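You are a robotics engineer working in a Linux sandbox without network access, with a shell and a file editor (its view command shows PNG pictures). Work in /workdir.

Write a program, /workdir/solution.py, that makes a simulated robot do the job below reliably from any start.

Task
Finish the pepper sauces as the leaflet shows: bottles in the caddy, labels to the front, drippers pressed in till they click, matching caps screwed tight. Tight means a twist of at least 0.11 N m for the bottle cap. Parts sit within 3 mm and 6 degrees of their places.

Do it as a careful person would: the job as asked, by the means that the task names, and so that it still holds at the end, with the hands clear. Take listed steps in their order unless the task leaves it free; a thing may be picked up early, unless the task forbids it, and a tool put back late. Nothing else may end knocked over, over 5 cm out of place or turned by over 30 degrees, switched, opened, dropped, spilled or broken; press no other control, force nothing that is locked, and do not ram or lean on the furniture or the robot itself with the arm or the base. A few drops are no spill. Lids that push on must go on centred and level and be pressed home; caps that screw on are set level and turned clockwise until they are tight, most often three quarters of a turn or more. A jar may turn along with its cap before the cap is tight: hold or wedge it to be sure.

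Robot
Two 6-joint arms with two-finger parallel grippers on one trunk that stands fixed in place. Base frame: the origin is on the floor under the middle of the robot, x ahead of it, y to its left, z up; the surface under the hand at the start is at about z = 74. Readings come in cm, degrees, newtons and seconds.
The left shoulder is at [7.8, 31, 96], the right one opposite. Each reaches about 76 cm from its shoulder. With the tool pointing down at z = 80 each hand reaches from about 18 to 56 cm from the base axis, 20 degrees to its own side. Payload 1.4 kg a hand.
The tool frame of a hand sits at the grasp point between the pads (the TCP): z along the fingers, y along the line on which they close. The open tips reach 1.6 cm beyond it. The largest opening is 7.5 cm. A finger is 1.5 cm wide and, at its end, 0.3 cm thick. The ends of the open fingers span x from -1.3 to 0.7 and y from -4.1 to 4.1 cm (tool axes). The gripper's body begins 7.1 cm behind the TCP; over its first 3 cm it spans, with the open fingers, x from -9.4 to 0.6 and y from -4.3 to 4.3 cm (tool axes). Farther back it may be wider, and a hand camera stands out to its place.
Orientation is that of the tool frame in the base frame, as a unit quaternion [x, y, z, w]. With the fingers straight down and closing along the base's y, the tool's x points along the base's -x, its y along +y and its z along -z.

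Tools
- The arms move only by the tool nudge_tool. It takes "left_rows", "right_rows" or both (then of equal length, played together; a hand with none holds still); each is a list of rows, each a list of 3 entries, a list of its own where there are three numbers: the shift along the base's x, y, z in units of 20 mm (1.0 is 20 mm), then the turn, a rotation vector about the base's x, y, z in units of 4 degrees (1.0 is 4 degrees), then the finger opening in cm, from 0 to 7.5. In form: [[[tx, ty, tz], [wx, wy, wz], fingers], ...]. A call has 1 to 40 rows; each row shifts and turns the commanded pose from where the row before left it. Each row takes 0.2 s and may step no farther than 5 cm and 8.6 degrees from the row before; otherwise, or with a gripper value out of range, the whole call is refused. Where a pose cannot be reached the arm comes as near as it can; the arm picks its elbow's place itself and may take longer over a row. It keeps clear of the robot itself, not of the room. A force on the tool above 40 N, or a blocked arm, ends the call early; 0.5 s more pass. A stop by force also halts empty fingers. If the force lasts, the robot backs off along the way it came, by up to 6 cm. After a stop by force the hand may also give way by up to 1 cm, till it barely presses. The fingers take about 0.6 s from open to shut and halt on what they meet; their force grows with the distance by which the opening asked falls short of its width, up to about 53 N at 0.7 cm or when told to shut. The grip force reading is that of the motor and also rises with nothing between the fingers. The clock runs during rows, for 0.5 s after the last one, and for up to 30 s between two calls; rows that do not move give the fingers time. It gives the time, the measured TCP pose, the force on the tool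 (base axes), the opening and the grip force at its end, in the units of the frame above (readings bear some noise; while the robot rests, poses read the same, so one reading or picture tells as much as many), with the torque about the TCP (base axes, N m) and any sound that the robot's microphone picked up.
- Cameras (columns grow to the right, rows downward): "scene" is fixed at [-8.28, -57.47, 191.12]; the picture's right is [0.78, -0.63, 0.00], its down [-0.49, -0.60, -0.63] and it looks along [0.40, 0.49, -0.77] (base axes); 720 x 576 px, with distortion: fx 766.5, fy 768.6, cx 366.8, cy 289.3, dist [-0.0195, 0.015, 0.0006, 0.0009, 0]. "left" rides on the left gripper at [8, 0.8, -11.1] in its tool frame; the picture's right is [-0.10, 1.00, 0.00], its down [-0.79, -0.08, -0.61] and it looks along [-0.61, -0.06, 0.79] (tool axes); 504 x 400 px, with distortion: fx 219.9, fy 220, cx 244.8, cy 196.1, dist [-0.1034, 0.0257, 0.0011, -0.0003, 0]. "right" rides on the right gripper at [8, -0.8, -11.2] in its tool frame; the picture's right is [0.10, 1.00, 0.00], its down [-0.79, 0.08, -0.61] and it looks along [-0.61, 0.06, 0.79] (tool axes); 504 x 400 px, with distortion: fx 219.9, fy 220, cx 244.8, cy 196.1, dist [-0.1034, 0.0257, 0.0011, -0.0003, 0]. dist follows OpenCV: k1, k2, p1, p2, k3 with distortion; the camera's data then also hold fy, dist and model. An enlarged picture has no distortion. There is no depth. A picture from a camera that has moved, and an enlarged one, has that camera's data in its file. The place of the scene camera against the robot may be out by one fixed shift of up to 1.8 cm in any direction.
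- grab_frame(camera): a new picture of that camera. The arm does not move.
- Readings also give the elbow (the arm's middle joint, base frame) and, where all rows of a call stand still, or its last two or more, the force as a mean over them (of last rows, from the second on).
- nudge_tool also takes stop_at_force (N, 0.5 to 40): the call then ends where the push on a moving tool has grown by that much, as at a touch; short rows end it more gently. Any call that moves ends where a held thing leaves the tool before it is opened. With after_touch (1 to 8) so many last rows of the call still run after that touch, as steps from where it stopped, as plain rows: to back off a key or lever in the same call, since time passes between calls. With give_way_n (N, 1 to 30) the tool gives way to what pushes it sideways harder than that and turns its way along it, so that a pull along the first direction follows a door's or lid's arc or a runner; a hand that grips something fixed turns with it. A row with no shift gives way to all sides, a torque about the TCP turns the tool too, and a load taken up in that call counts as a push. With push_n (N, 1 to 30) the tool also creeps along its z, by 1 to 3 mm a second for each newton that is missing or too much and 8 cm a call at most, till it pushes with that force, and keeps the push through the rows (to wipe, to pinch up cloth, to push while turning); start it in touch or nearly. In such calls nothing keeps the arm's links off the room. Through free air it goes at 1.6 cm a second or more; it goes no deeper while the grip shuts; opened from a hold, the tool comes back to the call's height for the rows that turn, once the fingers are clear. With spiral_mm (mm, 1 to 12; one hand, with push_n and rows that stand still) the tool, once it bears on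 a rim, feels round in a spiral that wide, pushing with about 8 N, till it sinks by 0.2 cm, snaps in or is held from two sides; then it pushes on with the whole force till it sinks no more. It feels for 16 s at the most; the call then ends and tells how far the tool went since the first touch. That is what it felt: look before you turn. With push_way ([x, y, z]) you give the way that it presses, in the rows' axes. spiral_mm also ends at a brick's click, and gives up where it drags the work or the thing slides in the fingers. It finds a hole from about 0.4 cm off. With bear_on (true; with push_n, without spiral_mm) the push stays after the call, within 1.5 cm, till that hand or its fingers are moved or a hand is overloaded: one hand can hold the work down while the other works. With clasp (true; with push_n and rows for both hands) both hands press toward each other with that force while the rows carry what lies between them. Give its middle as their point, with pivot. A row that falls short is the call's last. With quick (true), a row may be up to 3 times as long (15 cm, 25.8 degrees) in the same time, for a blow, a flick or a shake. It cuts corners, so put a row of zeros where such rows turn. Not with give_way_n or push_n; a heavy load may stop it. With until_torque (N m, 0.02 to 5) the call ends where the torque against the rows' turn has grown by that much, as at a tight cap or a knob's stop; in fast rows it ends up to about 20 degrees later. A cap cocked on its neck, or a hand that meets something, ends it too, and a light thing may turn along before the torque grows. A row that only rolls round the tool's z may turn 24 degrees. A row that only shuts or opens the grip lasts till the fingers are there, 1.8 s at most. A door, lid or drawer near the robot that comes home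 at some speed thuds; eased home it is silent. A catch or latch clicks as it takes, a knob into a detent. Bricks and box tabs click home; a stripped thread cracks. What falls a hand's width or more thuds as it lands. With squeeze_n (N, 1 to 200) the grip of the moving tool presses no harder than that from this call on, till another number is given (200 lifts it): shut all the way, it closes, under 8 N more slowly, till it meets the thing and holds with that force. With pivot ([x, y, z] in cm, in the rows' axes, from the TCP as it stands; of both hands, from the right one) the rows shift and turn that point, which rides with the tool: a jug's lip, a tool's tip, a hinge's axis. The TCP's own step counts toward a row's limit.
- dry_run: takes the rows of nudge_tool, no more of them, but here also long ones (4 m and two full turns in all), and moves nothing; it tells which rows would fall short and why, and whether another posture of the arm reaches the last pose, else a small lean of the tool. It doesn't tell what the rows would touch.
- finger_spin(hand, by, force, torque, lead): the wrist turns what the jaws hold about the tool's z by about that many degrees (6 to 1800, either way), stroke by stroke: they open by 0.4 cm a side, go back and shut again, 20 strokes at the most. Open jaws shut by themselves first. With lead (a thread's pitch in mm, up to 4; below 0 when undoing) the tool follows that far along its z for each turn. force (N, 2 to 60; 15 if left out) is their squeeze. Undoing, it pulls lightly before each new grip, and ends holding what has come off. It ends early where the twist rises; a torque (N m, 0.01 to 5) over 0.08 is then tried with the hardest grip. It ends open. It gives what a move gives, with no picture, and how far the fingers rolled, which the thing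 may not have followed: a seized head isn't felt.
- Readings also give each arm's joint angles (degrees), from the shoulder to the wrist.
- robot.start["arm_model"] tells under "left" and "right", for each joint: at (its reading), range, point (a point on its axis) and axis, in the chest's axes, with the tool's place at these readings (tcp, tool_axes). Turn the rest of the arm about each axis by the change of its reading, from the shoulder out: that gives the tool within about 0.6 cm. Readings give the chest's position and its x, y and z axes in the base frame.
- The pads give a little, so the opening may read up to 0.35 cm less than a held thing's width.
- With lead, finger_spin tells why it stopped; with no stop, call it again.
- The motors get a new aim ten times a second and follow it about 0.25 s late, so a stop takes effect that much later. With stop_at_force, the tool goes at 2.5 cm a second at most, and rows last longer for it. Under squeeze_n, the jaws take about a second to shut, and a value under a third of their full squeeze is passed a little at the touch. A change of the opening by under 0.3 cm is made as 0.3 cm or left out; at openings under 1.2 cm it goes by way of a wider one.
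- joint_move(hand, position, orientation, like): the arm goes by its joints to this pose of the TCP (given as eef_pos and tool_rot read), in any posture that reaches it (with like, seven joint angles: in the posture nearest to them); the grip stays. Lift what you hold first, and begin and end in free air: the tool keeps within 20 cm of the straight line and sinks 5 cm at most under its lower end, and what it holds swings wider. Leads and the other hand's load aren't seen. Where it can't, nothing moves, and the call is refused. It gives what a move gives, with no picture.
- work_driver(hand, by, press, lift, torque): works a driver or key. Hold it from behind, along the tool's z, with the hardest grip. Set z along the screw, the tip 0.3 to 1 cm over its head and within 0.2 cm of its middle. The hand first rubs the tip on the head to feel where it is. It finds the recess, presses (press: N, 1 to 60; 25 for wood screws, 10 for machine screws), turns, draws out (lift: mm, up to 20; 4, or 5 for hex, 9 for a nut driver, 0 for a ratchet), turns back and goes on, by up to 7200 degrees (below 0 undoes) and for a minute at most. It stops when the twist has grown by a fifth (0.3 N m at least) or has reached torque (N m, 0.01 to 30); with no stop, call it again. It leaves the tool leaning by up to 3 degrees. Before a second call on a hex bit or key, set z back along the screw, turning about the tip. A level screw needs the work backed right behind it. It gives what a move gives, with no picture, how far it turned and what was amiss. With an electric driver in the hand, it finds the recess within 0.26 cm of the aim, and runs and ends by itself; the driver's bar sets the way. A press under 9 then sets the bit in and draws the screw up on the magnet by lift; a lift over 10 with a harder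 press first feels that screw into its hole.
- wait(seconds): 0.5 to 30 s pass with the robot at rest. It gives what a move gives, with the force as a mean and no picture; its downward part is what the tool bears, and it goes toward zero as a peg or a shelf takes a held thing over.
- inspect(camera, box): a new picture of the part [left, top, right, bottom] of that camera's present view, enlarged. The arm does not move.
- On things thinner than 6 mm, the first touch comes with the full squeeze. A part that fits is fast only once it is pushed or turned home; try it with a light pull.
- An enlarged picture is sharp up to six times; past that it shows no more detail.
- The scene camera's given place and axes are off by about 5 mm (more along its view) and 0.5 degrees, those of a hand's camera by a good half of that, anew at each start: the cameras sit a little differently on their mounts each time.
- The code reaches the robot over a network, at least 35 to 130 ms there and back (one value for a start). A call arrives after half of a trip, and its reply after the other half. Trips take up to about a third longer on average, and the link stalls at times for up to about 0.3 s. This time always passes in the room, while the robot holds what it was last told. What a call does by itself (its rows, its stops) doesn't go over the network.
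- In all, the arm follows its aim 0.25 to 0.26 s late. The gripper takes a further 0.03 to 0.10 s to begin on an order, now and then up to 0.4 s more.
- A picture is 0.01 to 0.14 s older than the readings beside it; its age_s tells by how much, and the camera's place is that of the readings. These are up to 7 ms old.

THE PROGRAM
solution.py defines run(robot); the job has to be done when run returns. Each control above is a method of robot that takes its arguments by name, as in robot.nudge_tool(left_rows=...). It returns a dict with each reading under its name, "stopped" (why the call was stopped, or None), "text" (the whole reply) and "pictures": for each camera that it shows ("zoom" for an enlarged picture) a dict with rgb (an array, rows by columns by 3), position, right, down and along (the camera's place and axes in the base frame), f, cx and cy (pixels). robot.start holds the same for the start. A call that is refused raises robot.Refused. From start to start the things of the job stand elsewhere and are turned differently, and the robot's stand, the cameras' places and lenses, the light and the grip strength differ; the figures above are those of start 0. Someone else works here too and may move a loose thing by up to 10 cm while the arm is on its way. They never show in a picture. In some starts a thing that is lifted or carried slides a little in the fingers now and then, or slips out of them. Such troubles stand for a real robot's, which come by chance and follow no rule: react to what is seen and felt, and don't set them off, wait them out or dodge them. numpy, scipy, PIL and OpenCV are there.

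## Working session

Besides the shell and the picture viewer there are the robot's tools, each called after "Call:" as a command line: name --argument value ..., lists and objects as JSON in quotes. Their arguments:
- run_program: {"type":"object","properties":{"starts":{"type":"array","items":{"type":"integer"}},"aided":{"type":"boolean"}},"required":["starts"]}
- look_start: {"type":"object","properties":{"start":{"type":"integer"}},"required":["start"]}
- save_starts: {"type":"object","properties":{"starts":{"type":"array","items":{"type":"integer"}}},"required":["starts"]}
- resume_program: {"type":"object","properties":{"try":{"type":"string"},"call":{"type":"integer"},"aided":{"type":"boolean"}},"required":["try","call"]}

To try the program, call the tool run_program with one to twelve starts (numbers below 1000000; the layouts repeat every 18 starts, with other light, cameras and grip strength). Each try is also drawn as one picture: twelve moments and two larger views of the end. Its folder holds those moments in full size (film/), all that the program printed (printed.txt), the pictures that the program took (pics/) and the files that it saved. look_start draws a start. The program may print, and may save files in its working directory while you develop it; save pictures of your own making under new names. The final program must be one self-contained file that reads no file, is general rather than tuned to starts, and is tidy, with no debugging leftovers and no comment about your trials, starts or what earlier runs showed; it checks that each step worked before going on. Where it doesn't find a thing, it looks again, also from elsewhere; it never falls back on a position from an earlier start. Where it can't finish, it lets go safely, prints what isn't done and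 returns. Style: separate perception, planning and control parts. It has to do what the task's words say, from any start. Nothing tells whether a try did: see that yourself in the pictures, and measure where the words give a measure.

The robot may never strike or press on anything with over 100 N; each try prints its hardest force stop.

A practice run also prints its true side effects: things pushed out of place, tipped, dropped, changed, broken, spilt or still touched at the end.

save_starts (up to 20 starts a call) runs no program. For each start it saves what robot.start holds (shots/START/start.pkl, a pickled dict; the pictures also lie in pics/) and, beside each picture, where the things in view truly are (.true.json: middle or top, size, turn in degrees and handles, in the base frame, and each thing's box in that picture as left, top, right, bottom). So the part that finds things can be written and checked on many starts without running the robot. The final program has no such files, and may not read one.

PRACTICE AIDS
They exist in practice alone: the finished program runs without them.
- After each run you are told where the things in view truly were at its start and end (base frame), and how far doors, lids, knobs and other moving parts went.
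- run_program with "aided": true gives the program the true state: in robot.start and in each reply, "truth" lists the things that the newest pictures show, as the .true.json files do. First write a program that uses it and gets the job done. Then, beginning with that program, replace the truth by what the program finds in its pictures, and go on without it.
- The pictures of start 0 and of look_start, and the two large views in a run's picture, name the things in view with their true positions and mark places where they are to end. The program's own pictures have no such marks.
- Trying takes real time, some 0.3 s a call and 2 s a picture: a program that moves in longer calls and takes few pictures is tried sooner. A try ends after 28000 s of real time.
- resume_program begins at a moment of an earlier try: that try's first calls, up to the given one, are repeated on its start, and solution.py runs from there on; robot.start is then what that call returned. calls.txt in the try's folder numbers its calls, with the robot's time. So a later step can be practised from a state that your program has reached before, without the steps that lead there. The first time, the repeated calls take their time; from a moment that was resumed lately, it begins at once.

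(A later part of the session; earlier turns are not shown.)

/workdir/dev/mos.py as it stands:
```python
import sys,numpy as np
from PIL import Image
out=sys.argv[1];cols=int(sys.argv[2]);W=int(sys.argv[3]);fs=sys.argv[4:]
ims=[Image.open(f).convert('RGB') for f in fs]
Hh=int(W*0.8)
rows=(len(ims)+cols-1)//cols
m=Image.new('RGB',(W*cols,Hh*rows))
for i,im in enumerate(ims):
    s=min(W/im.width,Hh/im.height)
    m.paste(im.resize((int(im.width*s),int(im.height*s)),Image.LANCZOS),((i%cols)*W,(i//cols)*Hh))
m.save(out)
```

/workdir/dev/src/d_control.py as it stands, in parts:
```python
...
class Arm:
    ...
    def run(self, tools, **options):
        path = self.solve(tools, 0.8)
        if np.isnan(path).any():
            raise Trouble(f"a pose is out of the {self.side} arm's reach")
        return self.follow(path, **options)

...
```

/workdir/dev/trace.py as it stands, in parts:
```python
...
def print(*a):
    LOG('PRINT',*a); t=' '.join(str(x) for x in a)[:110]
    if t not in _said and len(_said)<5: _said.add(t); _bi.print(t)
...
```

```bash
cd /workdir; for s in 146 150 152 147 148; do echo "=== $s"; n=$(grep -n INJECT runs/040_start$s/log.txt | head -1 | cut -d: -f1); tail -n +$n runs/040_start$s/log.txt | grep -v "read_faces\| travel \| examine \|identify.*sh 0.[0-5]\|HOVER\|RECOVER\| close .*True\|sweep" | cut -c1-150 | awk '{k=$0; sub(/^\[[0-9]* [0-9]*\]/,"",k); if(c[k]++<1)print}' | head -$([ $s = 148 ] && echo 60 || echo 22); done
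```

```text
=== 146
[319 1004] PRINT INJECT dripper at [ 38. -17.  80.]
[320 1005]     grip (3.34,) -> 3.33 at [ 37.7 -17.7  81.6] h93 t12
[321 1006]     grip (0,) -> 0.00 at [ 37.7 -17.8  81.6] h93 t12
[321 1006] PRINT Starting over: left the tool
[324 1009]     grip (4,) -> 4.00 at [ 37.7 -17.9  81.6] h92 t12
[335 1045]     identify dripper L62 sh 0.92 sc 0.99
[336 1047] set_dripper yellow
[336 1048]     grasp 8.9 right [ 46.9 -15.9  75.8] h12 t5
[336 1048] visit dripper
[339 1061]     identify dripper L62 sh 0.81 sc 0.99
[339 1061] PRINT Starting over: the dripper cannot be grasped
[361 1096] put_caddy_back
[361 1096] finish
[362 1098] PRINT Not done: press a dripper into the yellow bottle; screw the green cap tight; screw the yellow cap tight; screw the red cap tight
=== 150
[362 1009] PRINT INJECT dripper at [ 27. -15.  81.]
[363 1010]     grip (3.3600000000000003,) -> 3.36 at [ 27.3 -15.1  83. ] h-57 t4
[364 1012]     grip (0,) -> 0.00 at [ 27.3 -15.1  83. ] h-57 t4
[364 1012] PRINT Starting over: left the tool
[367 1016]     grip (4,) -> 4.00 at [ 27.4 -15.1  83. ] h-57 t4
[373 1037]     identify dripper L62 sh 0.61 sc 0.82
[382 1060]     identify dripper L90 sh 0.97 sc 0.87
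[383 1062] set_dripper red
[383 1062] visit dripper
[386 1072]     identify dripper L90 sh 0.94 sc 1.00
[386 1073] PRINT Starting over: the dripper cannot be grasped
[406 1104] finish
[407 1106] PRINT Not done: press a dripper into the red bottle; screw the green cap tight; screw the yellow cap tight; screw the red cap tight
=== 152
[364 1123] PRINT INJECT green cap at [ 47. -12.  95.]
[365 1124]     reply  ['heard: thud'] force [-3.9 -1.7 -1.3] width 4.43
[365 1124]     grip (4.43,) -> 4.43 at [ 47.  -12.4  97. ] h23 t20
[366 1126]     grip (0,) -> 0.00 at [ 47.1 -12.3  97.1] h23 t20
[366 1126]     ENTERED green cap False [  2.87 -15.08   8.38] tilt 0.5
[366 1126] PRINT Starting over: left the tool
[369 1130]     grip (4,) -> 4.01 at [ 47.1 -12.3  97.1] h23 t20
[373 1137]     identify green cap L90 sh 0.97 sc 0.99
[383 1152]     identify green cap L90 sh 0.79 sc 0.99
[384 1154] set_cap green
[384 1154] visit green cap
[386 1162]     identify green cap L90 sh 0.81 sc 1.00
[386 1162] PRINT Starting over: the green cap cannot be grasped
[396 1174] set_cap yellow
[396 1177]     grasp 0.8 right [ 56.9 -20.9  76.5] h0 t10
[396 1177] pick right yellow cap 
[411 1196]     settle missed [-0.22 -0.03 -0.2   0.91 -0.53 -0.48]
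[416 1201]     settle missed [-0.42 -0.05 -0.53  0.79 -0.12  0.01]
[417 1203]     grip (0, 25) -> 2.85 at [ 57.6 -21.4  76.7] h0 t10
[419 1208] insert right yellow bottle 
[433 1243]     SINK yellow cap want 1.81 got 1.81 calls 5 F [-1.2 -0.8  3.6]
[435 1246]     ENTERED yellow cap True [-0.04 -0.06  0.13] tilt 1.4
=== 147
[257 774] PRINT INJECT dripper at [ 39. -24.  90.]
[258 775]     reply  ['heard: thud'] force [ 0.   0.6 -1.4] width 3.33
[258 775]     grip (3.34,) -> 3.33 at [ 38.5 -23.9  92.1] h-72 t19
[259 777]     grip (0,) -> 0.00 at [ 38.7 -23.9  92.2] h-72 t19
[259 777] PRINT Starting over: left the tool
[262 780]     grip (4,) -> 4.00 at [ 38.7 -24.   92.2] h-72 t19
[298 886]     identify dripper L0 sh 0.91 sc 0.96
[305 910]     identify dripper L0 sh 0.94 sc 0.96
[340 989]     identify dripper L0 sh 0.93 sc 0.99
[347 1010]     identify dripper L0 sh 0.96 sc 0.95
[352 1033] PRINT Starting over: not found: dripper
[368 1074]     identify dripper L130 sh 0.64 sc 0.00
[393 1135]     identify dripper L90 sh 1.00 sc 0.99
[397 1142]     identify dripper L0 sh 0.92 sc 0.96
[405 1157]     identify dripper L90 sh 0.60 sc 0.13
[432 1209]     identify dripper L0 sh 0.92 sc 0.99
[434 1213]     identify dripper L90 sh 0.75 sc 0.85
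[438 1221]     identify dripper L0 sh 0.98 sc 0.94
[444 1231] set_dripper yellow
[444 1234]     grasp 2.5 right [ 37.9 -20.2  77.5] h90 t12
[444 1236] pick right dripper 
[463 1270]     grip (0, 30) -> 1.84 at [ 38.3 -19.7  77.6] h89 t13
=== 148
[329 909] PRINT INJECT dripper at [ 27. -14.  94.]
[330 910]     reply  ['heard: thud'] force [-0.6 -2.4 -1. ] width 3.32
[330 910]     grip (3.34,) -> 3.32 at [ 26.7 -13.9  96.3] h59 t0
[331 912]     grip (0,) -> 0.00 at [ 26.7 -13.9  96.3] h59 t0
[331 912] PRINT Starting over: left the tool
[334 915]     grip (4,) -> 4.00 at [ 26.8 -13.9  96.3] h59 t0
[341 931]     identify dripper L130 sh 0.67 sc 0.92
[345 940]     identify dripper L90 sh 0.96 sc 0.98
[346 943] set_dripper yellow
[346 945]     grasp 16.6 left [ 25.6 -15.   75.7] h-143 t20
[346 945] visit dripper
[349 957]     identify dripper L90 sh 0.94 sc 0.99
[349 958]     grasp 16.2 left [ 25.8 -14.8  75.8] h-144 t20
[349 958] pick left dripper 
[371 990]     settle missed [-0.05  0.2  -0.49  1.07 -2.2   0.6 ]
[376 995]     settle missed [ 0.12  0.12 -0.27  0.47 -2.38  0.74]
[377 997]     grip (0, 30) -> 1.84 at [ 24.5 -15.1  76.6] h-143 t23
[379 1000] put_down left yellow bottle 
[379 1026]     stopover L62 [33.86 24.45 75.09] 40 short 6
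[388 1063]     grip (3.6,) -> 3.64 at [33.2 24.1 76.2] h39 t45
[391 1077]     identify dripper L62 sh 0.84 sc 0.98
[391 1078]     grasp 0.1 left [33.8 23.9 75.6] h39 t15
[411 1104]     settle missed [-0.3   0.05 -0.38  0.82 -1.74  1.16]
[416 1109]     settle missed [-0.41  0.01 -0.42  1.22 -2.35  0.94]
[417 1111]     grip (0, 30) -> 1.84 at [33.7 23.9 76.4] h37 t18
[419 1118]   v173 close dripper held False sh 0.40 n 94 moved [ 0.27 -0.65 -0.11] turn [ 0.   0.5 -0.6] tilt 0.7 local [0.19 0.47 1.67]
[419 1118] PRINT Starting over: the dripper has shifted in the hand
[422 1137]     stopover L0 [39.86 21.45 74.81] -60 short 0
[424 1154]   v174 close dripper held False sh 0.43 n 77 moved [-0.06 -1.21  1.12] turn [-21.4 -11.7  -0.2] tilt 86.4 local [0.19 0.47 1.67]
[426 1162]     reply stopped in row 19 (left hand): the force on the tool changed by as muc [] force [-0.8  1.1  3.3] width 1.84
[429 1165]     grip (3.6,) -> 3.64 at [38.5 22.  76.9] h-60 t44
[432 1174]     identify dripper L0 sh 0.95 sc 0.98
[432 1181]     grasp 0.0 left [39.3 21.9 76.4] h15 t0
[444 1196]     grip (0, 30) -> 1.84 at [39.1 22.2 76.5] h14 t0
[446 1199] insert left yellow bottle 
[461 1230]     SINK dripper want 1.44 got 1.04 calls 5 F [-1.6  0.9  8.7]
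[463 1233]     ENTERED dripper False [0.1  0.   0.49] tilt 3.2
[474 1248]     settle missed [-0.12  0.09 -0.13 -0.42 -1.5  -0.57]
[480 1258]     SINK dripper want 1.42 got 0.98 calls 5 F [-1.1  0.9  8.7]
[482 1260]     ENTERED dripper False [ 0.07 -0.02  0.48] tilt 3.6
[493 1273]     settle missed [-0.05  0.05 -0.25 -1.36 -1.82 -1.01]
[499 1282]     SINK dripper want 1.58 got 1.02 calls 5 F [-0.5  1.1  7.7]
[501 1285]     ENTERED dripper False [-0.03  0.11  0.6 ] tilt 4.9
[512 1302]     settle missed [-0.04  0.04 -0.16 -1.79 -2.32 -0.96]
[518 1310]     SINK dripper want 1.45 got 1.02 calls 5 F [-1.4  0.9  7.7]
[520 1313]     ENTERED dripper False [ 0.05 -0.09  0.52] tilt 5.1
[521 1315] PRINT Starting over: the dripper does not go into its place
[541 1351]     SINK dripper want 1.11 got 0.69 calls 4 F [-1.4  0.6  8.3]
[543 1354]     ENTERED dripper False [-0.03 -0.03  0.49] tilt 2.6
[557 1378]     SINK dripper want 1.53 got 1.12 calls 5 F [-1.5  0.8  9.2]
[559 1381]     ENTERED dripper False [-0.   -0.01  0.48] tilt 3.3
[568 1398]     SINK dripper want 1.36 got 0.75 calls 4 F [-1.8  1.4  6.7]
[570 1401]     ENTERED dripper False [-0.09  0.17  0.63] tilt 3.9
[581 1420]     SINK dripper want 1.26 got 0.81 calls 4 F [-1.3  1.3  8.1]
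[583 1424]     ENTERED dripper False [ 0.11 -0.13  0.49] tilt 3.5
[604 1467]     SINK dripper want 1.24 got 0.84 calls 4 F [-0.9  1.1  8.4]
[606 1471]     ENTERED dripper False [ 0.01 -0.01  0.47] tilt 2.8
[616 1489]     SINK dripper want 1.27 got 0.89 calls 5 F [-1.3  0.9  7.8]
[618 1492]     ENTERED dripper False [0.04 0.01 0.49] tilt 3.6
[628 1509]     SINK dripper want 1.54 got 0.98 calls 5 F [0.  1.3 7.8]
```

```bash
cd /workdir; for d in runs/0[2-4]*; do [ -f $d/log.txt ] || continue; grep -n "held thing left the tool.*force\|reply.*left the tool\|slipped out" $d/log.txt | grep -v "RECOVER\|INJECT" | head -2 | while IFS=: read n rest; do echo "== $d"; head -n $n $d/log.txt | grep " pick \|insert \| held \|grip (0\|HOVER\|travel" | tail -3 | cut -c1-130; sed -n "${n}p" $d/log.txt | cut -c1-200;  tail -n +$n $d/log.txt | grep RECOVER | head -1 | sed 's/.*\[.attempt/attempt/' | cut -c1-200; done; done 2>&1 | head -90
```

```text
== runs/026_start40
[1482 2725]     grip (0, 25) -> 2.86 at [32.7  8.  88. ] h49 t0
[1514 2788]     grip (0, 25) -> 2.74 at [32.4  8.4 88.5] h50 t1
[1519 2797]     reply stopped in row 1 (left hand): the held thing left the tool; the comman [] force [-1.1 -1.   0.3] width 0.0
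[1519 2797]     reply stopped in row 1 (left hand): the held thing left the tool; the comman [] force [-1.1 -1.   0.3] width 0.0
attempt:1811', 'set_cap:1731', 'tighten:1764', 'roll:1330', 'send:1231']
== runs/026_start40
[1525 2806]     travel l [30.7  9.5 94. ] h-34 t20 miss [ 0.05 -0.21 -0.03]
[1540 2827]     grip (0, 25) -> 2.91 at [33.7 10.5 87.9] h49 t0
[1565 2869]     reply stopped in row 6 (left hand): the held thing left the tool; the comman [] force [-0.9 -0.4 -0.5] width 0.0
[1565 2869]     reply stopped in row 6 (left hand): the held thing left the tool; the comman [] force [-0.9 -0.4 -0.5] width 0.0
attempt:1811', 'set_cap:1731', 'tighten:1764', 'roll:1330', 'send:1231']
== runs/027_start110
[1022 1792]   v269 close green cap held True sh 0.65 n 165 moved [-0.47 -0.9   0.  ] turn [ 0.6 -0.6  0. ] tilt 1.3 local [0.89 0.
[1024 1796]   v270 close green cap held True sh 0.63 n 142 moved [ 0.38 -0.07 -0.06] turn [ 0.2  0.4 -0. ] tilt 1.6 local [0.53 0.
[1025 1799]     reply stopped in row 4 (right hand): the held thing left the tool; the comma [] force [ 2.1 -0.8  0.1] width 0.94
[1025 1799]     reply stopped in row 4 (right hand): the held thing left the tool; the comma [] force [ 2.1 -0.8  0.1] width 0.94
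attempt:1907', 'set_cap:1827', 'align:1780', 'move:1447', 'travel:1443', 'follow:1317', 'send:1301']
== runs/027_start117
[152 251]   v63 close yellow bottle held True sh 0.97 n 154 moved [-0.06 -0.07  0.02] turn [ 0.3 -0.3 -0.2] tilt 0.4 local [2.74 0
[154 255]   v64 close yellow bottle held True sh 0.98 n 155 moved [-0.09 -0.02  0.03] turn [-0.  -0.1  0. ] tilt 1.8 local [2.75 0
[155 258]     reply stopped in row 6 (left hand): the held thing left the tool; the comman [] force [-0.2  0.9 -1.2] width 0.66
[155 258]     reply stopped in row 6 (left hand): the held thing left the tool; the comman [] force [-0.2  0.9 -1.2] width 0.66
attempt:1907', 'set_bottle:1752', 'move:1447', 'travel:1443', 'follow:1317', 'send:1301']
== runs/027_start119
[78 118]   v36 close red bottle held True sh 0.91 n 179 moved [-0.08  0.05 -0.11] turn [-0.3  0.4 -0.3] tilt 0.5 local [2.03 0.09 
[80 122]   v37 close red bottle held True sh 0.94 n 187 moved [ 0.   -0.02  0.02] turn [-0.1 -0.  -0.1] tilt 2.5 local [2.03 0.08 
[81 125]     reply stopped in row 5 (right hand): the held thing left the tool; the comma [] force [-0.4  0.  -0.3] width 2.15
[81 125]     reply stopped in row 5 (right hand): the held thing left the tool; the comma [] force [-0.4  0.  -0.3] width 2.15
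attempt:1907', 'set_bottle:1752', 'move:1447', 'travel:1443', 'follow:1317', 'send:1301']
== runs/033_start122
[210 430]   v85 close dripper held True sh 0.88 n 196 moved [0.06 0.02 0.02] turn [ 0.   0.4 -0.1] tilt 1.1 local [0.65 0.05 1.99]
[210 430] insert right green bottle 
[211 433]     reply stopped in row 9 (right hand): the held thing left the tool; the comma ['heard: thud'] force [ 1.7 -0.3  0. ] 
[211 433]     reply stopped in row 9 (right hand): the held thing left the tool; the comma ['heard: thud'] force [ 1.7 -0.3  0. ] width 0.12
attempt:2000', 'set_dripper:1904', 'insert:1850', 'move:1502', 'travel:1498', 'follow:1348', 'send:1332']
== runs/037_start139
[112 466]     travel l [35.   5.3 83. ] h1 t32 miss [-0.15  0.12 -0.89]
[113 476]   v42 close red bottle held True sh 0.46 n 71 moved [ 0.17 -0.25 -0.05] turn [ 0.5 -1.2 -0.1] tilt 2.8 local [3.08 0.53 
[115 485]     reply stopped in row 10 (left hand): the held thing left the tool; the comma [] force [0.1 0.2 0. ] width 0.0
[115 485]     reply stopped in row 10 (left hand): the held thing left the tool; the comma [] force [0.1 0.2 0. ] width 0.0
attempt:2157', 'set_bottle:2038', 'fetch:1889', 'empty_hands:1884', 'put_down:1874', 'reach:1563', 'settle:1555', 'trim:1542', 'jog:1531', 'send:1478']
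== runs/040_start148
[925 2090]     grip (0,) -> 1.72 at [28.9  1.9 89. ] h-113 t11
[937 2116] insert left yellow bottle 
[938 2124]     travel l [29.5  3.4 92.3] h23 t10 miss [-0.09 -0.19  0.14]
[941 2133] PRINT Starting over: the dripper slipped out
attempt:2204', 'set_dripper:2106', 'insert:2040', '_hover:2333', 'hover:2025', 'see_seat:2010', 'feel_load:1875']
== runs/040_start148
[937 2116] insert left yellow bottle 
[938 2124]     travel l [29.5  3.4 92.3] h23 t10 miss [-0.09 -0.19  0.14]
[942 2133]     reply stopped in row 1 (left hand): the held thing left the tool; the comman [] force [ 0.2 -0.5  1.1] width 0.0
[942 2133]     reply stopped in row 1 (left hand): the held thing left the tool; the comman [] force [ 0.2 -0.5  1.1] width 0.0
attempt:2204', 'empty_hands:1916', 'put_down:1910']
== runs/040_start153
[78 235]   v36 close red bottle held True sh 0.91 n 146 moved [ 0.   -0.09 -0.09] turn [ 0.3  0.2 -0.2] tilt 1.9 local [1.74 0.07 
[78 235] insert right caddy  
[79 239]     reply stopped in row 6 (right hand): the held thing left the tool; the comma [] force [0.5 0.2 0.2] width 2.1
[79 239]     reply stopped in row 6 (right hand): the held thing left the tool; the comma [] force [0.5 0.2 0.2] width 2.1
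attempt:2204', 'set_bottle:2087', 'insert:2038', 'move:1675', '_travel:2387', 'travel:1671', 'follow:1512', 'send:1496']
```

```bash
cd /workdir/runs/040_start148; grep " close dripper held" log.txt | sed -n '14,30p' | cut -c1-150; ls v0*.jpg | tr '\n' ' ' | cut -c1-900; tail -n 150 log.txt | grep "PRINT\|PRESS\|reply\|grip\|stopover" | cut -c1-160 | head -40
```

```text
[379 1000]   v159 close dripper held True sh 0.74 n 118 moved [ 0.01  0.23 -0.  ] turn [ 1.6 -1.9 -2. ] tilt 1.7 local [ 0.48 -0.2   1.33]
[382 1053]   v160 close dripper held True sh 0.91 n 142 moved [ 0.07  0.04 -0.01] turn [ 2.  -0.9 -2.2] tilt 24.7 local [ 0.43 -0.21  1.4 ]
[419 1118]   v173 close dripper held False sh 0.40 n 94 moved [ 0.27 -0.65 -0.11] turn [ 0.   0.5 -0.6] tilt 0.7 local [0.19 0.47 1.67]
[424 1154]   v174 close dripper held False sh 0.43 n 77 moved [-0.06 -1.21  1.12] turn [-21.4 -11.7  -0.2] tilt 86.4 local [0.19 0.47 1.67]
[446 1198]   v187 close dripper held True sh 0.90 n 239 moved [ 0.07 -0.21 -0.02] turn [ 0.4  0.1 -0.1] tilt 1.0 local [ 0.04 -0.24  1.74]
[451 1215]   v189 close dripper held True sh 0.88 n 187 moved [-0.01  0.01  0.01] turn [ 0.1  0.  -0. ] tilt 1.3 local [ 0.05 -0.24  1.74]
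[455 1220]   v191 close dripper held True sh 0.91 n 202 moved [-0.    0.01  0.01] turn [ 0.1 -0.  -0.1] tilt 1.4 local [ 0.05 -0.24  1.73]
[456 1221]   v193 close dripper held True sh 0.90 n 204 moved [ 0.  0. -0.] turn [ 0.  -0.  -0.1] tilt 1.4 local [ 0.05 -0.24  1.73]
[463 1233]   v195 close dripper held True sh 0.91 n 212 moved [ 0.01 -0.02 -0.02] turn [-0.2 -0.2  0.1] tilt 3.2 local [ 0.03 -0.24  1.75]
[475 1249]   v197 close dripper held True sh 0.91 n 204 moved [-0.01  0.02  0.02] turn [ 0.2  0.1 -0. ] tilt 2.1 local [ 0.05 -0.24  1.74]
[482 1260]   v199 close dripper held True sh 0.92 n 217 moved [ 0.   -0.02 -0.02] turn [-0.1 -0.2  0.1] tilt 3.6 local [ 0.03 -0.24  1.76]
[494 1274]   v201 close dripper held True sh 0.91 n 212 moved [-0.    0.02  0.02] turn [ 0.2  0.1 -0. ] tilt 2.8 local [ 0.05 -0.23  1.74]
[501 1285]   v203 close dripper held True sh 0.88 n 232 moved [ 0.01 -0.01 -0.  ] turn [-0.1 -0.1 -0.1] tilt 4.9 local [ 0.04 -0.23  1.74]
[513 1302]   v205 close dripper held True sh 0.92 n 209 moved [-0.01  0.01  0.01] turn [ 0.2  0.2 -0.1] tilt 3.5 local [ 0.05 -0.24  1.73]
[520 1313]   v207 close dripper held True sh 0.89 n 226 moved [-0.   -0.01 -0.02] turn [-0.1 -0.1 -0. ] tilt 5.1 local [ 0.04 -0.24  1.75]
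[529 1333]   v210 close dripper held True sh 0.90 n 181 moved [0.   0.01 0.01] turn [ 0.1  0.1 -0. ] tilt 0.4 local [ 0.05 -0.24  1.75]
[531 1336]   v212 close dripper held True sh 0.92 n 204 moved [ 0. -0.  0.] turn [-0.1 -0.1 -0.1] tilt 0.6 local [ 0.04 -0.24  1.74]
v0077.jpg v0078.jpg v0079.jpg v0080.jpg v0081.jpg v0082.jpg v0083.jpg v0084.jpg v0085.jpg v0086.jpg v0106.jpg v0107.jpg v0108.jpg v0109.jpg v0110.jpg v0111.jpg v0112.jpg v0113.jpg v0114.jpg v0115.jpg v0164.jpg v0165.jpg v0166.jpg v0167.jpg v0168.jpg v0169.jpg v0170.jpg v0171.jpg v0172.jpg v0173.jpg v0187.jpg v0188.jpg v0189.jpg v0190.jpg v0191.jpg v0192.jpg v0193.jpg v0194.jpg v0195.jpg v0196.jpg v0197.jpg v0198.jpg v0199.jpg v0200.jpg v0201.jpg v0202.jpg v0203.jpg v0204.jpg v0205.jpg v0206.jpg v0207.jpg v0208.jpg v0209.jpg v0210.jpg v0211.jpg v0212.jpg v0213.jpg v0214.jpg v0215.jpg v0216.jpg v0217.jpg v0218.jpg v0219.jpg v0220.jpg v0221.jpg v0222.jpg v0223.jpg v0224.jpg v0225.jpg v0226.jpg v0227.jpg v0228.jpg v0229.jpg v0230.jpg v0231.jpg v0232.jpg v0233.jpg v0234.jpg v0235.jpg v0236.jpg v0237.jpg v0238.jpg v0239.jpg v0240.jpg v0241.jpg v0242.jpg v0243.jpg v0244.jpg v0245.jpg v0246.jpg 
[712 1657]     PRESS False calls 9 F [-1.4 -1.2 28.8] moved [ 0.15 -0.21 -0.36 -0.2  -0.42  0.15] t7
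[714 1661]     grip (2.75,) -> 2.80 at [29.7  2.6 89.1] h-52 t7
[716 1664]     grip (0,) -> 1.84 at [29.7  2.6 89.2] h-52 t7
[725 1682]     PRESS False calls 9 F [-0.2 -0.5 29.3] moved [ 0.12 -0.18 -0.4  -0.1  -0.2  -0.  ] t7
[725 1682] PRINT Starting over: the dripper did not click
[758 1750]     PRESS False calls 9 F [-0.6  1.6 26.8] moved [ 0.35 -0.12 -0.41 -0.03 -0.91  0.11] t8
[760 1754]     grip (2.75,) -> 2.80 at [29.9  3.  89. ] h-4 t8
[762 1757]     grip (0,) -> 1.80 at [30.   3.  89.1] h-4 t8
[771 1774]     PRESS False calls 9 F [-1.   0.3 28.5] moved [ 0.2   0.07 -0.42  0.43 -0.6  -0.02] t8
[771 1774] PRINT Starting over: the dripper did not click
[801 1838]     PRESS False calls 9 F [-0.6  1.7 27.1] moved [ 0.27 -0.08 -0.39  0.17 -0.79 -0.01] t9
[803 1842]     grip (2.75,) -> 2.80 at [29.9  3.  89. ] h10 t9
[805 1846]     grip (0,) -> 1.76 at [29.9  3.  89.1] h10 t9
[814 1863]     PRESS False calls 9 F [ 0.2  0.5 28.2] moved [ 0.19  0.1  -0.42  0.5  -0.65 -0.15] t9
[814 1863] PRINT Starting over: the dripper did not click
[839 1915]     PRESS False calls 9 F [-1.   1.7 27. ] moved [ 0.39 -0.09 -0.41  0.06 -0.91 -0.01] t11
[841 1919]     grip (2.75,) -> 2.76 at [30.  3. 89.] h8 t10
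[843 1923]     grip (0,) -> 1.76 at [30.   2.9 89. ] h8 t10
[852 1939]     PRESS False calls 9 F [-1.1  0.5 27.8] moved [ 0.26  0.04 -0.41  0.37 -0.67 -0.15] t10
[852 1939] PRINT Starting over: the dripper did not click
[879 1998]     PRESS False calls 9 F [ 0.  -0.1 28.5] moved [-0.2  -0.23 -0.42 -0.5   0.49  0.21] t11
[881 2002]     grip (2.75,) -> 2.72 at [28.8  1.9 89. ] h-111 t11
[883 2005]     grip (0,) -> 1.72 at [28.8  2.  89.1] h-111 t11
[892 2023]     PRESS False calls 9 F [-0.1 -0.2 29.2] moved [-0.17 -0.19 -0.47 -0.49  0.5   0.12] t11
[892 2023] PRINT Starting over: the dripper did not click
[921 2082]     PRESS False calls 9 F [-0.4  0.8 28.5] moved [-0.12 -0.35 -0.44 -0.61  0.27  0.26] t12
[923 2086]     grip (2.75,) -> 2.72 at [28.8  1.9 89. ] h-113 t11
[925 2090]     grip (0,) -> 1.72 at [28.9  1.9 89. ] h-113 t11
[934 2108]     PRESS False calls 9 F [-0.8  1.1 27.3] moved [-0.22 -0.3  -0.45 -0.47  0.5   0.19] t11
[934 2108] PRINT Starting over: the dripper did not click
[941 2133] PRINT Starting over: the dripper slipped out
[942 2133]     reply stopped in row 1 (left hand): the held thing left the tool; the comman [] force [ 0.2 -0.5  1.1] width 0.0
[942 2137]     stopover L0 [39.86 21.45 74.81] 60 short 0
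[943 2145]     reply  ['heard: thud, thud'] force [ 0.2 -0.5  1.5] width 0.0
[943 2145] PRINT Starting over: the dripper slipped out
[945 2147]     grip (4,) -> 4.00 at [39.6 22.4 80.5] h75 t10
[947 2151] PRINT Not done: press a dripper into the yellow bottle; screw the green cap tight; screw the yellow cap tight; screw the red cap tight
```

```bash
cd /workdir/runs/040_start148; python3 ../../dev/mos.py /tmp/m.jpg 3 400 v0172.jpg v0173.jpg v0187.jpg v0195.jpg v0196.jpg v0246.jpg; for s in 027_start117 027_start119 027_start110 033_start122 040_start153; do echo $s; n=$(grep -n "reply.*left the tool" ../$s/log.txt | head -1 | cut -d: -f1); tail -n +$n ../$s/log.txt | grep "grip (\|identify\|PRINT" | head -5 | cut -c1-120; done
```

```text
027_start117
[155 258] PRINT Starting over: the left arm was stopped: stopped in row 6 (left hand): the held thing left the tool; the
[157 260]     grip (4,) -> 4.02 at [51.9 13.4 92.8] h-63 t25
[171 283]     grip (0, 30) -> 3.98 at [51.4 12.2 80.9] h-62 t25
[195 338]     grip (5.4,) -> 5.38 at [42.9 -7.4 81.8] h-73 t25
[222 419]     grip (0, 30) -> 1.83 at [ 32.3 -38.4  77.2] h67 t1
027_start119
[81 125] PRINT Starting over: the right arm was stopped: stopped in row 5 (right hand): the held thing left the tool; th
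[84 129]     grip (4,) -> 4.03 at [35.7  6.1 86.7] h27 t14
[101 155]     grip (0, 30) -> 3.98 at [36.1  6.3 80.8] h33 t15
[120 191]     grip (5.4,) -> 5.38 at [ 36.3 -14.2  81.6] h-34 t15
[133 209]     grip (0, 30) -> 3.99 at [44.3 25.9 80.8] h46 t15
027_start110
[1025 1799] PRINT Starting over: the right arm was stopped: stopped in row 4 (right hand): the held thing left the tool;
[1028 1802]     grip (4,) -> 3.99 at [ 46.7 -35.9  78.9] h2 t14
[1071 1842] PRINT Starting over: not found: green cap
[1117 1887] PRINT Starting over: not found: green cap
[1161 1931] PRINT Starting over: not found: green cap
033_start122
[211 433] PRINT Starting over: the right arm was stopped: stopped in row 9 (right hand): the held thing left the tool; t
[214 437]     grip (4,) -> 4.00 at [ 47.6 -22.   92.1] h-68 t33
[284 508] PRINT Starting over: not found: dripper
[357 577] PRINT Starting over: not found: dripper
[427 640] PRINT Starting over: not found: dripper
040_start153
[79 239] PRINT Starting over: the right arm was stopped: stopped in row 6 (right hand): the held thing left the tool; th
[82 244]     grip (4,) -> 3.99 at [31.8  4.5 87.1] h-6 t15
[86 253]     identify red bottle L0 sh 0.94 sc 0.87
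[89 266]     identify red bottle L0 sh 0.95 sc 0.77
[102 298]     grip (0, 30) -> 3.99 at [32.   4.3 80.7] h-19 t15
```

View /tmp/m.jpg

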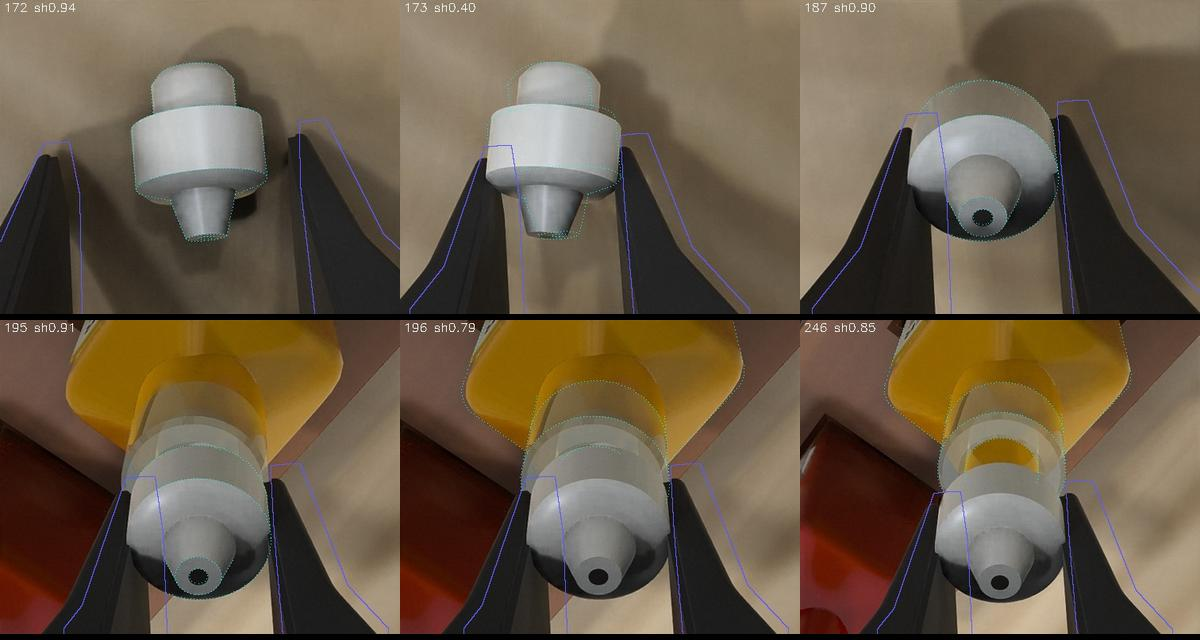

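```bash
cd /workdir/runs/040_start148; grep "calibrate\|PRESS\|ENTERED dripper True" log.txt | cut -c1-160 | head -24; cd ..; echo; grep -h "PRESS True" 037_*/log.txt 040_*/log.txt | sed 's/.*F \[//; s/\].*//' | awk '{print $3}' | sort -n | tr '\n' ' '; echo; for d in 037_* 040_*; do echo $d $(grep -c "calibrate left True" $d/log.txt) $(grep -c "calibrate right True" $d/log.txt) $(grep "close dripper held True" $d/log.txt | sed 's/.*local \[//; s/\]//' | awk '{printf "%.1f\n",$2}' | sort -n | uniq -c | tr '\n' ' '); done
```

```text
[3 6]     calibrate left False [0. 0. 0.]
[4 6]     calibrate right True [ 0.1  -0.03  0.15]
[6 8]     calibrate left False [0. 0. 0.]
[21 48]     calibrate left False [0. 0. 0.]
[26 55]     calibrate left False [0. 0. 0.]
[33 63]     calibrate left True [-0.45 -0.13  0.46]
[241 667]     ENTERED dripper True [-0.01  0.02  0.17] tilt 2.2
[246 677]     PRESS True calls 5 F [ 1.   2.4 17.8] moved [ 0.02 -0.05 -0.42 -0.07 -0.16  0.09] t10
[295 821]     ENTERED dripper True [0.03 0.   0.11] tilt 2.6
[300 830]     PRESS True calls 5 F [-2.1  0.  15.4] moved [ 0.12  0.17 -0.28  0.14 -0.31 -0.  ] t4
[649 1542]     ENTERED dripper True [ 0.12 -0.03  0.46] tilt 5.2
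[658 1560]     PRESS False calls 9 F [-1.3 -0.3 27.6] moved [ 0.11 -0.15 -0.3  -0.15 -0.31 -0.  ] t5
[671 1584]     PRESS False calls 9 F [-2.   0.5 26. ] moved [ 0.1  -0.16 -0.49  0.05 -0.15  0.1 ] t4
[703 1638]     ENTERED dripper True [ 0.03 -0.04  0.04] tilt 3.2
[712 1657]     PRESS False calls 9 F [-1.4 -1.2 28.8] moved [ 0.15 -0.21 -0.36 -0.2  -0.42  0.15] t7
[725 1682]     PRESS False calls 9 F [-0.2 -0.5 29.3] moved [ 0.12 -0.18 -0.4  -0.1  -0.2  -0.  ] t7
[749 1732]     ENTERED dripper True [0.03 0.   0.05] tilt 2.9
[758 1750]     PRESS False calls 9 F [-0.6  1.6 26.8] moved [ 0.35 -0.12 -0.41 -0.03 -0.91  0.11] t8
[771 1774]     PRESS False calls 9 F [-1.   0.3 28.5] moved [ 0.2   0.07 -0.42  0.43 -0.6  -0.02] t8
[792 1820]     ENTERED dripper True [ 0.04 -0.01  0.09] tilt 3.4
[801 1838]     PRESS False calls 9 F [-0.6  1.7 27.1] moved [ 0.27 -0.08 -0.39  0.17 -0.79 -0.01] t9
[814 1863]     PRESS False calls 9 F [ 0.2  0.5 28.2] moved [ 0.19  0.1  -0.42  0.5  -0.65 -0.15] t9
[830 1898]     ENTERED dripper True [ 0.05 -0.01  0.01] tilt 2.8
[839 1915]     PRESS False calls 9 F [-1.   1.7 27. ] moved [ 0.39 -0.09 -0.41  0.06 -0.91 -0.01] t11

-1.1 11.1 11.9 12.2 12.8 12.8 12.8 13. 13.4 13.5 13.5 13.8 13.9 14.2 14.4 14.5 15. 15.1 15.3 15.3 15.4 15.4 15.6 15.7 16. 16.2 16.3 16.5 16.5 16.7 16.7 16.8 16.8 16.9 17. 17. 17.1 17.6 17.6 17.8 17.8 17.8 18.1 18.2 19. 19. 19.2 19.3 19.5 19.7 19.7 19.9 19.9 20. 20.4 20.4 21.2 21.6 21.7 21.9 22.5 22.7 
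037_start132 1 1 4 0.0 11 0.1
037_start133 1 1 15 0.0 1 0.1
037_start134 1 1 2 0.0 13 0.1
037_start135 1 1 16 0.0
037_start136 1 1 19 0.0 2 0.1
037_start137 1 1 7 0.0 9 0.1
037_start138 1 1 2 0.0 14 0.1
037_start139 1 1
037_start140 1 1 16 0.0
037_start141 1 1 147 -0.0
037_start142 1 1 1 0.0 14 0.1
037_start143 1 1 10 0.0 8 0.1
040_start144 1 1 12 0.0 3 0.1
040_start145 1 1 15 0.0
040_start146 1 1 6 -0.0 6 0.0
040_start147 1 1 3 -0.1 2 -0.0 6 0.1
040_start148 1 1 60 -0.2 13 0.0
040_start149 1 0 11 -0.1 5 -0.0
040_start150 1 1 1 0.0 11 0.1
040_start151 1 1 16 0.0
040_start152 1 1 15 0.0
040_start153 1 1 4 -0.0 8 0.0 10 0.1
040_start154 1 1 11 0.0 6 0.1
040_start155 1 1 14 0.0 1 0.1
```

```bash
cd /workdir/runs; for d in 037_* 040_*; do echo $d $(for s in left right; do echo "$s F$(grep -c "calibrate $s False" $d/log.txt) $(grep "calibrate $s True" $d/log.txt | sed 's/.*True//')"; done); done; ls 040_start149/pics | head -12; ls 040_start149/pics | wc -l; grep calibrate 040_start149/log.txt | head -8
```

```text
037_start132 left F0 [-0.18 -0.1 0.01] right F0 [-0.26 -0.02 0.49]
037_start133 left F0 [-0.35 -0.06 0.12] right F0 [-0.06 0.11 0.18]
037_start134 left F0 [-0.17 0.07 -0.27] right F0 [0.04 0.14 0.14]
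037_start135 left F2 [-0.42 0.2 0.65] right F0 [-0.07 0.3 0.29]
037_start136 left F2 [-0.19 -0.43 0.22] right F0 [-0.16 0.09 0.09]
037_start137 left F4 [-0. -0.13 0.37] right F1 [0.18 0.13 0.64]
037_start138 left F0 [ 0.25 0.21 -0.01] right F1 [-0.44 0. 0.57]
037_start139 left F1 [-0.02 0.04 0.66] right F0 [-0.44 0.09 0.24]
037_start140 left F0 [ 0.05 0.04 -0.22] right F0 [-0.41 0.13 0.41]
037_start141 left F4 [-0.24 0.04 0.11] right F0 [-0.23 0.09 0.32]
037_start142 left F2 [ 0.11 -0.05 0.28] right F0 [ 0.11 -0.11 0.04]
037_start143 left F0 [0.07 0.22 0.16] right F0 [-0.41 0.09 0.68]
040_start144 left F0 [ 0.33 0.18 -0.35] right F0 [-0.48 0.06 0.77]
040_start145 left F0 [ 0.2 -0.32 0.03] right F0 [-0.35 0.02 0.09]
040_start146 left F2 [-0.33 0.1 0.46] right F0 [-0.2 0.02 0.4 ]
040_start147 left F0 [0.19 0. 0.11] right F0 [-0.39 -0.18 0.59]
040_start148 left F4 [-0.45 -0.13 0.46] right F0 [ 0.1 -0.03 0.15]
040_start149 left F0 [-0.19 -0.41 0.34] right F10
040_start150 left F0 [-0.77 -0.28 0.62] right F0 [-0.27 -0.23 0.34]
040_start151 left F0 [-0.15 -0.1 0.23] right F0 [-0.21 0.24 0.27]
040_start152 left F0 [-0.31 -0.13 0.23] right F0 [-0.17 0.03 0.05]
040_start153 left F2 [ 0.2 -0.03 0.18] right F0 [-0.27 -0.06 0.31]
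040_start154 left F2 [-0.37 -0.07 0.28] right F0 [-0.19 -0.16 0.3 ]
040_start155 left F5 [-0.31 0.05 0.15] right F0 [-0.55 0.11 0.1 ]
000_left.json
000_left.png
000_right.json
000_right.png
000_scene.json
000_scene.png
004_zoom.json
004_zoom.png
005_zoom.json
005_zoom.png
007_zoom.json
007_zoom.png
472
[3 5]     calibrate left True [-0.19 -0.41  0.34]
[4 6]     calibrate right False [0. 0. 0.]
[33 93]     calibrate right False [0. 0. 0.]
[36 101]     calibrate right False [0. 0. 0.]
[39 108]     calibrate right False [0. 0. 0.]
[42 113]     calibrate right False [0. 0. 0.]
[45 120]     calibrate right False [0. 0. 0.]
[147 472]     calibrate right False [0. 0. 0.]
```

```bash
cd /workdir/runs; python3 ../dev/mos.py /tmp/m.jpg 3 400 040_start148/pics/003_zoom.png 040_start148/pics/006_zoom.png 040_start148/pics/033_zoom.png 040_start149/pics/004_zoom.png 040_start149/pics/033_zoom.png 040_start149/pics/036_zoom.png 040_start155/pics/003_zoom.png 040_start148/pics/021_zoom.png 040_start148/pics/026_zoom.png 2>&1 | tail -1; ls 040_start148/pics | grep png | head -30 | tr '\n' ' '; cat 040_start148/pics/004_zoom.json | head -c 600
```

```text
FileNotFoundError: [Errno 2] No such file or directory: '040_start148/pics/003_zoom.png'
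000_left.png 000_right.png 000_scene.png 004_zoom.png 005_zoom.png 007_zoom.png 008_zoom.png 009_zoom.png 010_zoom.png 011_zoom.png 012_zoom.png 014_zoom.png 015_zoom.png 016_zoom.png 017_zoom.png 018_zoom.png 019_zoom.png 020_zoom.png 021_zoom.png 024_zoom.png 025_zoom.png 026_zoom.png 027_zoom.png 029_zoom.png 030_zoom.png 033_zoom.png 034_zoom.png 035_zoom.png 037_zoom.png 038_zoom.png {"position": [17.62, 30.83, 112.38], "right": [0.0945, 0.9954, 0.0114], "down": [0.7181, -0.076, 0.6919], "along": [0.6896, -0.0572, -0.7219], "f": 675.7, "cx": 246.6, "cy": 283.9, "age_s": 0.033}
```

```bash
cd /workdir/runs; python3 ../dev/mos.py /tmp/m.jpg 3 400 040_start148/pics/004_zoom.png 040_start148/pics/007_zoom.png 040_start148/pics/034_zoom.png 040_start149/pics/005_zoom.png 040_start149/pics/034_zoom.png 040_start149/pics/037_zoom.png 040_start155/pics/004_zoom.png 040_start148/pics/022_zoom.png 2>&1 | tail -1;  python3 ../dev/mos.py /tmp/m.jpg 3 400 040_start148/pics/004_zoom.png 040_start148/pics/007_zoom.png 040_start148/pics/034_zoom.png 040_start149/pics/005_zoom.png 040_start149/pics/034_zoom.png 040_start149/pics/037_zoom.png 040_start155/pics/004_zoom.png 2>&1 | tail -1
```

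```text
FileNotFoundError: [Errno 2] No such file or directory: '040_start149/pics/034_zoom.png'
FileNotFoundError: [Errno 2] No such file or directory: '040_start149/pics/034_zoom.png'
```

View /tmp/m.jpg

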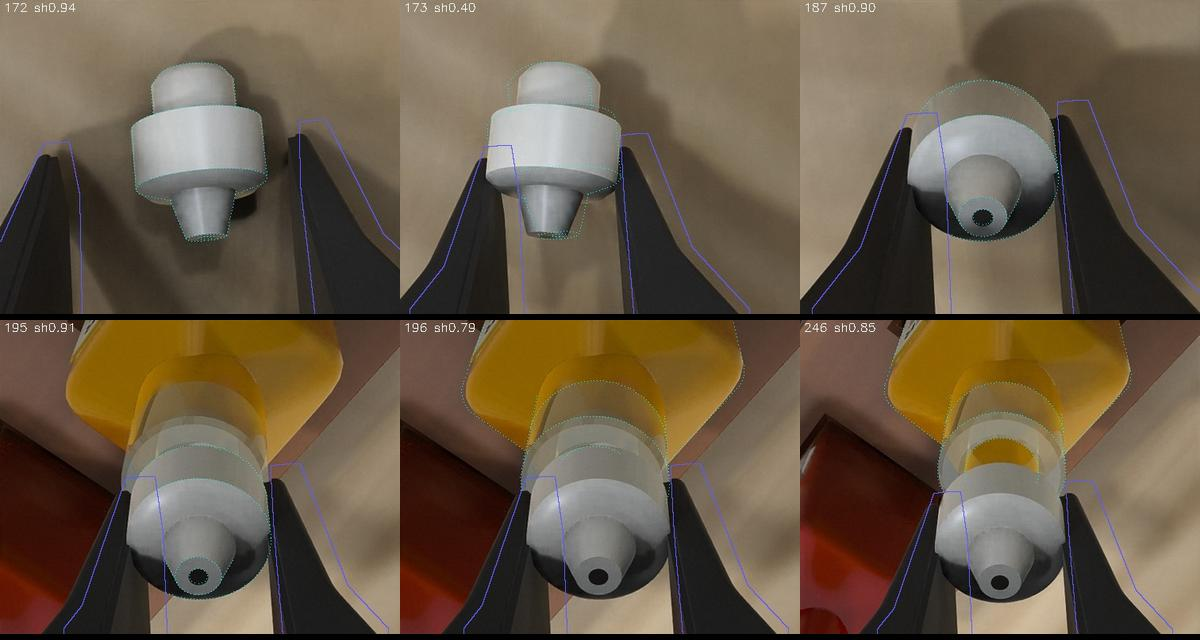

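```bash
cd /workdir/runs; python3 - <<'EOF'
import re,os,subprocess
fs=[]
for d,side,idx in (('040_start148','left',(0,1,2,4)),('040_start149','right',(0,1,2,3)),('040_start155','left',(0,2,4,5))):
    ns=[int(l[1:].split()[0]) for l in open(d+'/log.txt') if 'calibrate '+side in l]
    for i in idx:
        for k in (1,0,2):
            f='%s/pics/%03d_zoom.png'%(d,ns[i]+k)
            if os.path.exists(f): fs.append(f); break
print(fs)
subprocess.run(['python3','../dev/mos.py','/tmp/m.jpg','2','560',*fs])
EOF
head -12 040_start149/calls.txt
```

```text
['040_start148/pics/004_zoom.png', '040_start148/pics/007_zoom.png', '040_start148/pics/021_zoom.png', '040_start148/pics/034_zoom.png', '040_start149/pics/005_zoom.png', '040_start149/pics/033_zoom.png', '040_start149/pics/036_zoom.png', '040_start149/pics/040_zoom.png', '040_start155/pics/004_zoom.png', '040_start155/pics/024_zoom.png', '040_start155/pics/032_zoom.png', '040_start155/pics/035_zoom.png']
1 2.9 s nudge_tool
2 5.7 s nudge_tool
3 5.8 s inspect
4 6.0 s inspect
5 7.4 s nudge_tool
6 7.5 s inspect
7 7.7 s inspect
8 9.7 s inspect
9 10.7 s inspect
10 12.2 s inspect
11 13.8 s inspect
12 14.3 s inspect
```

View /tmp/m.jpg

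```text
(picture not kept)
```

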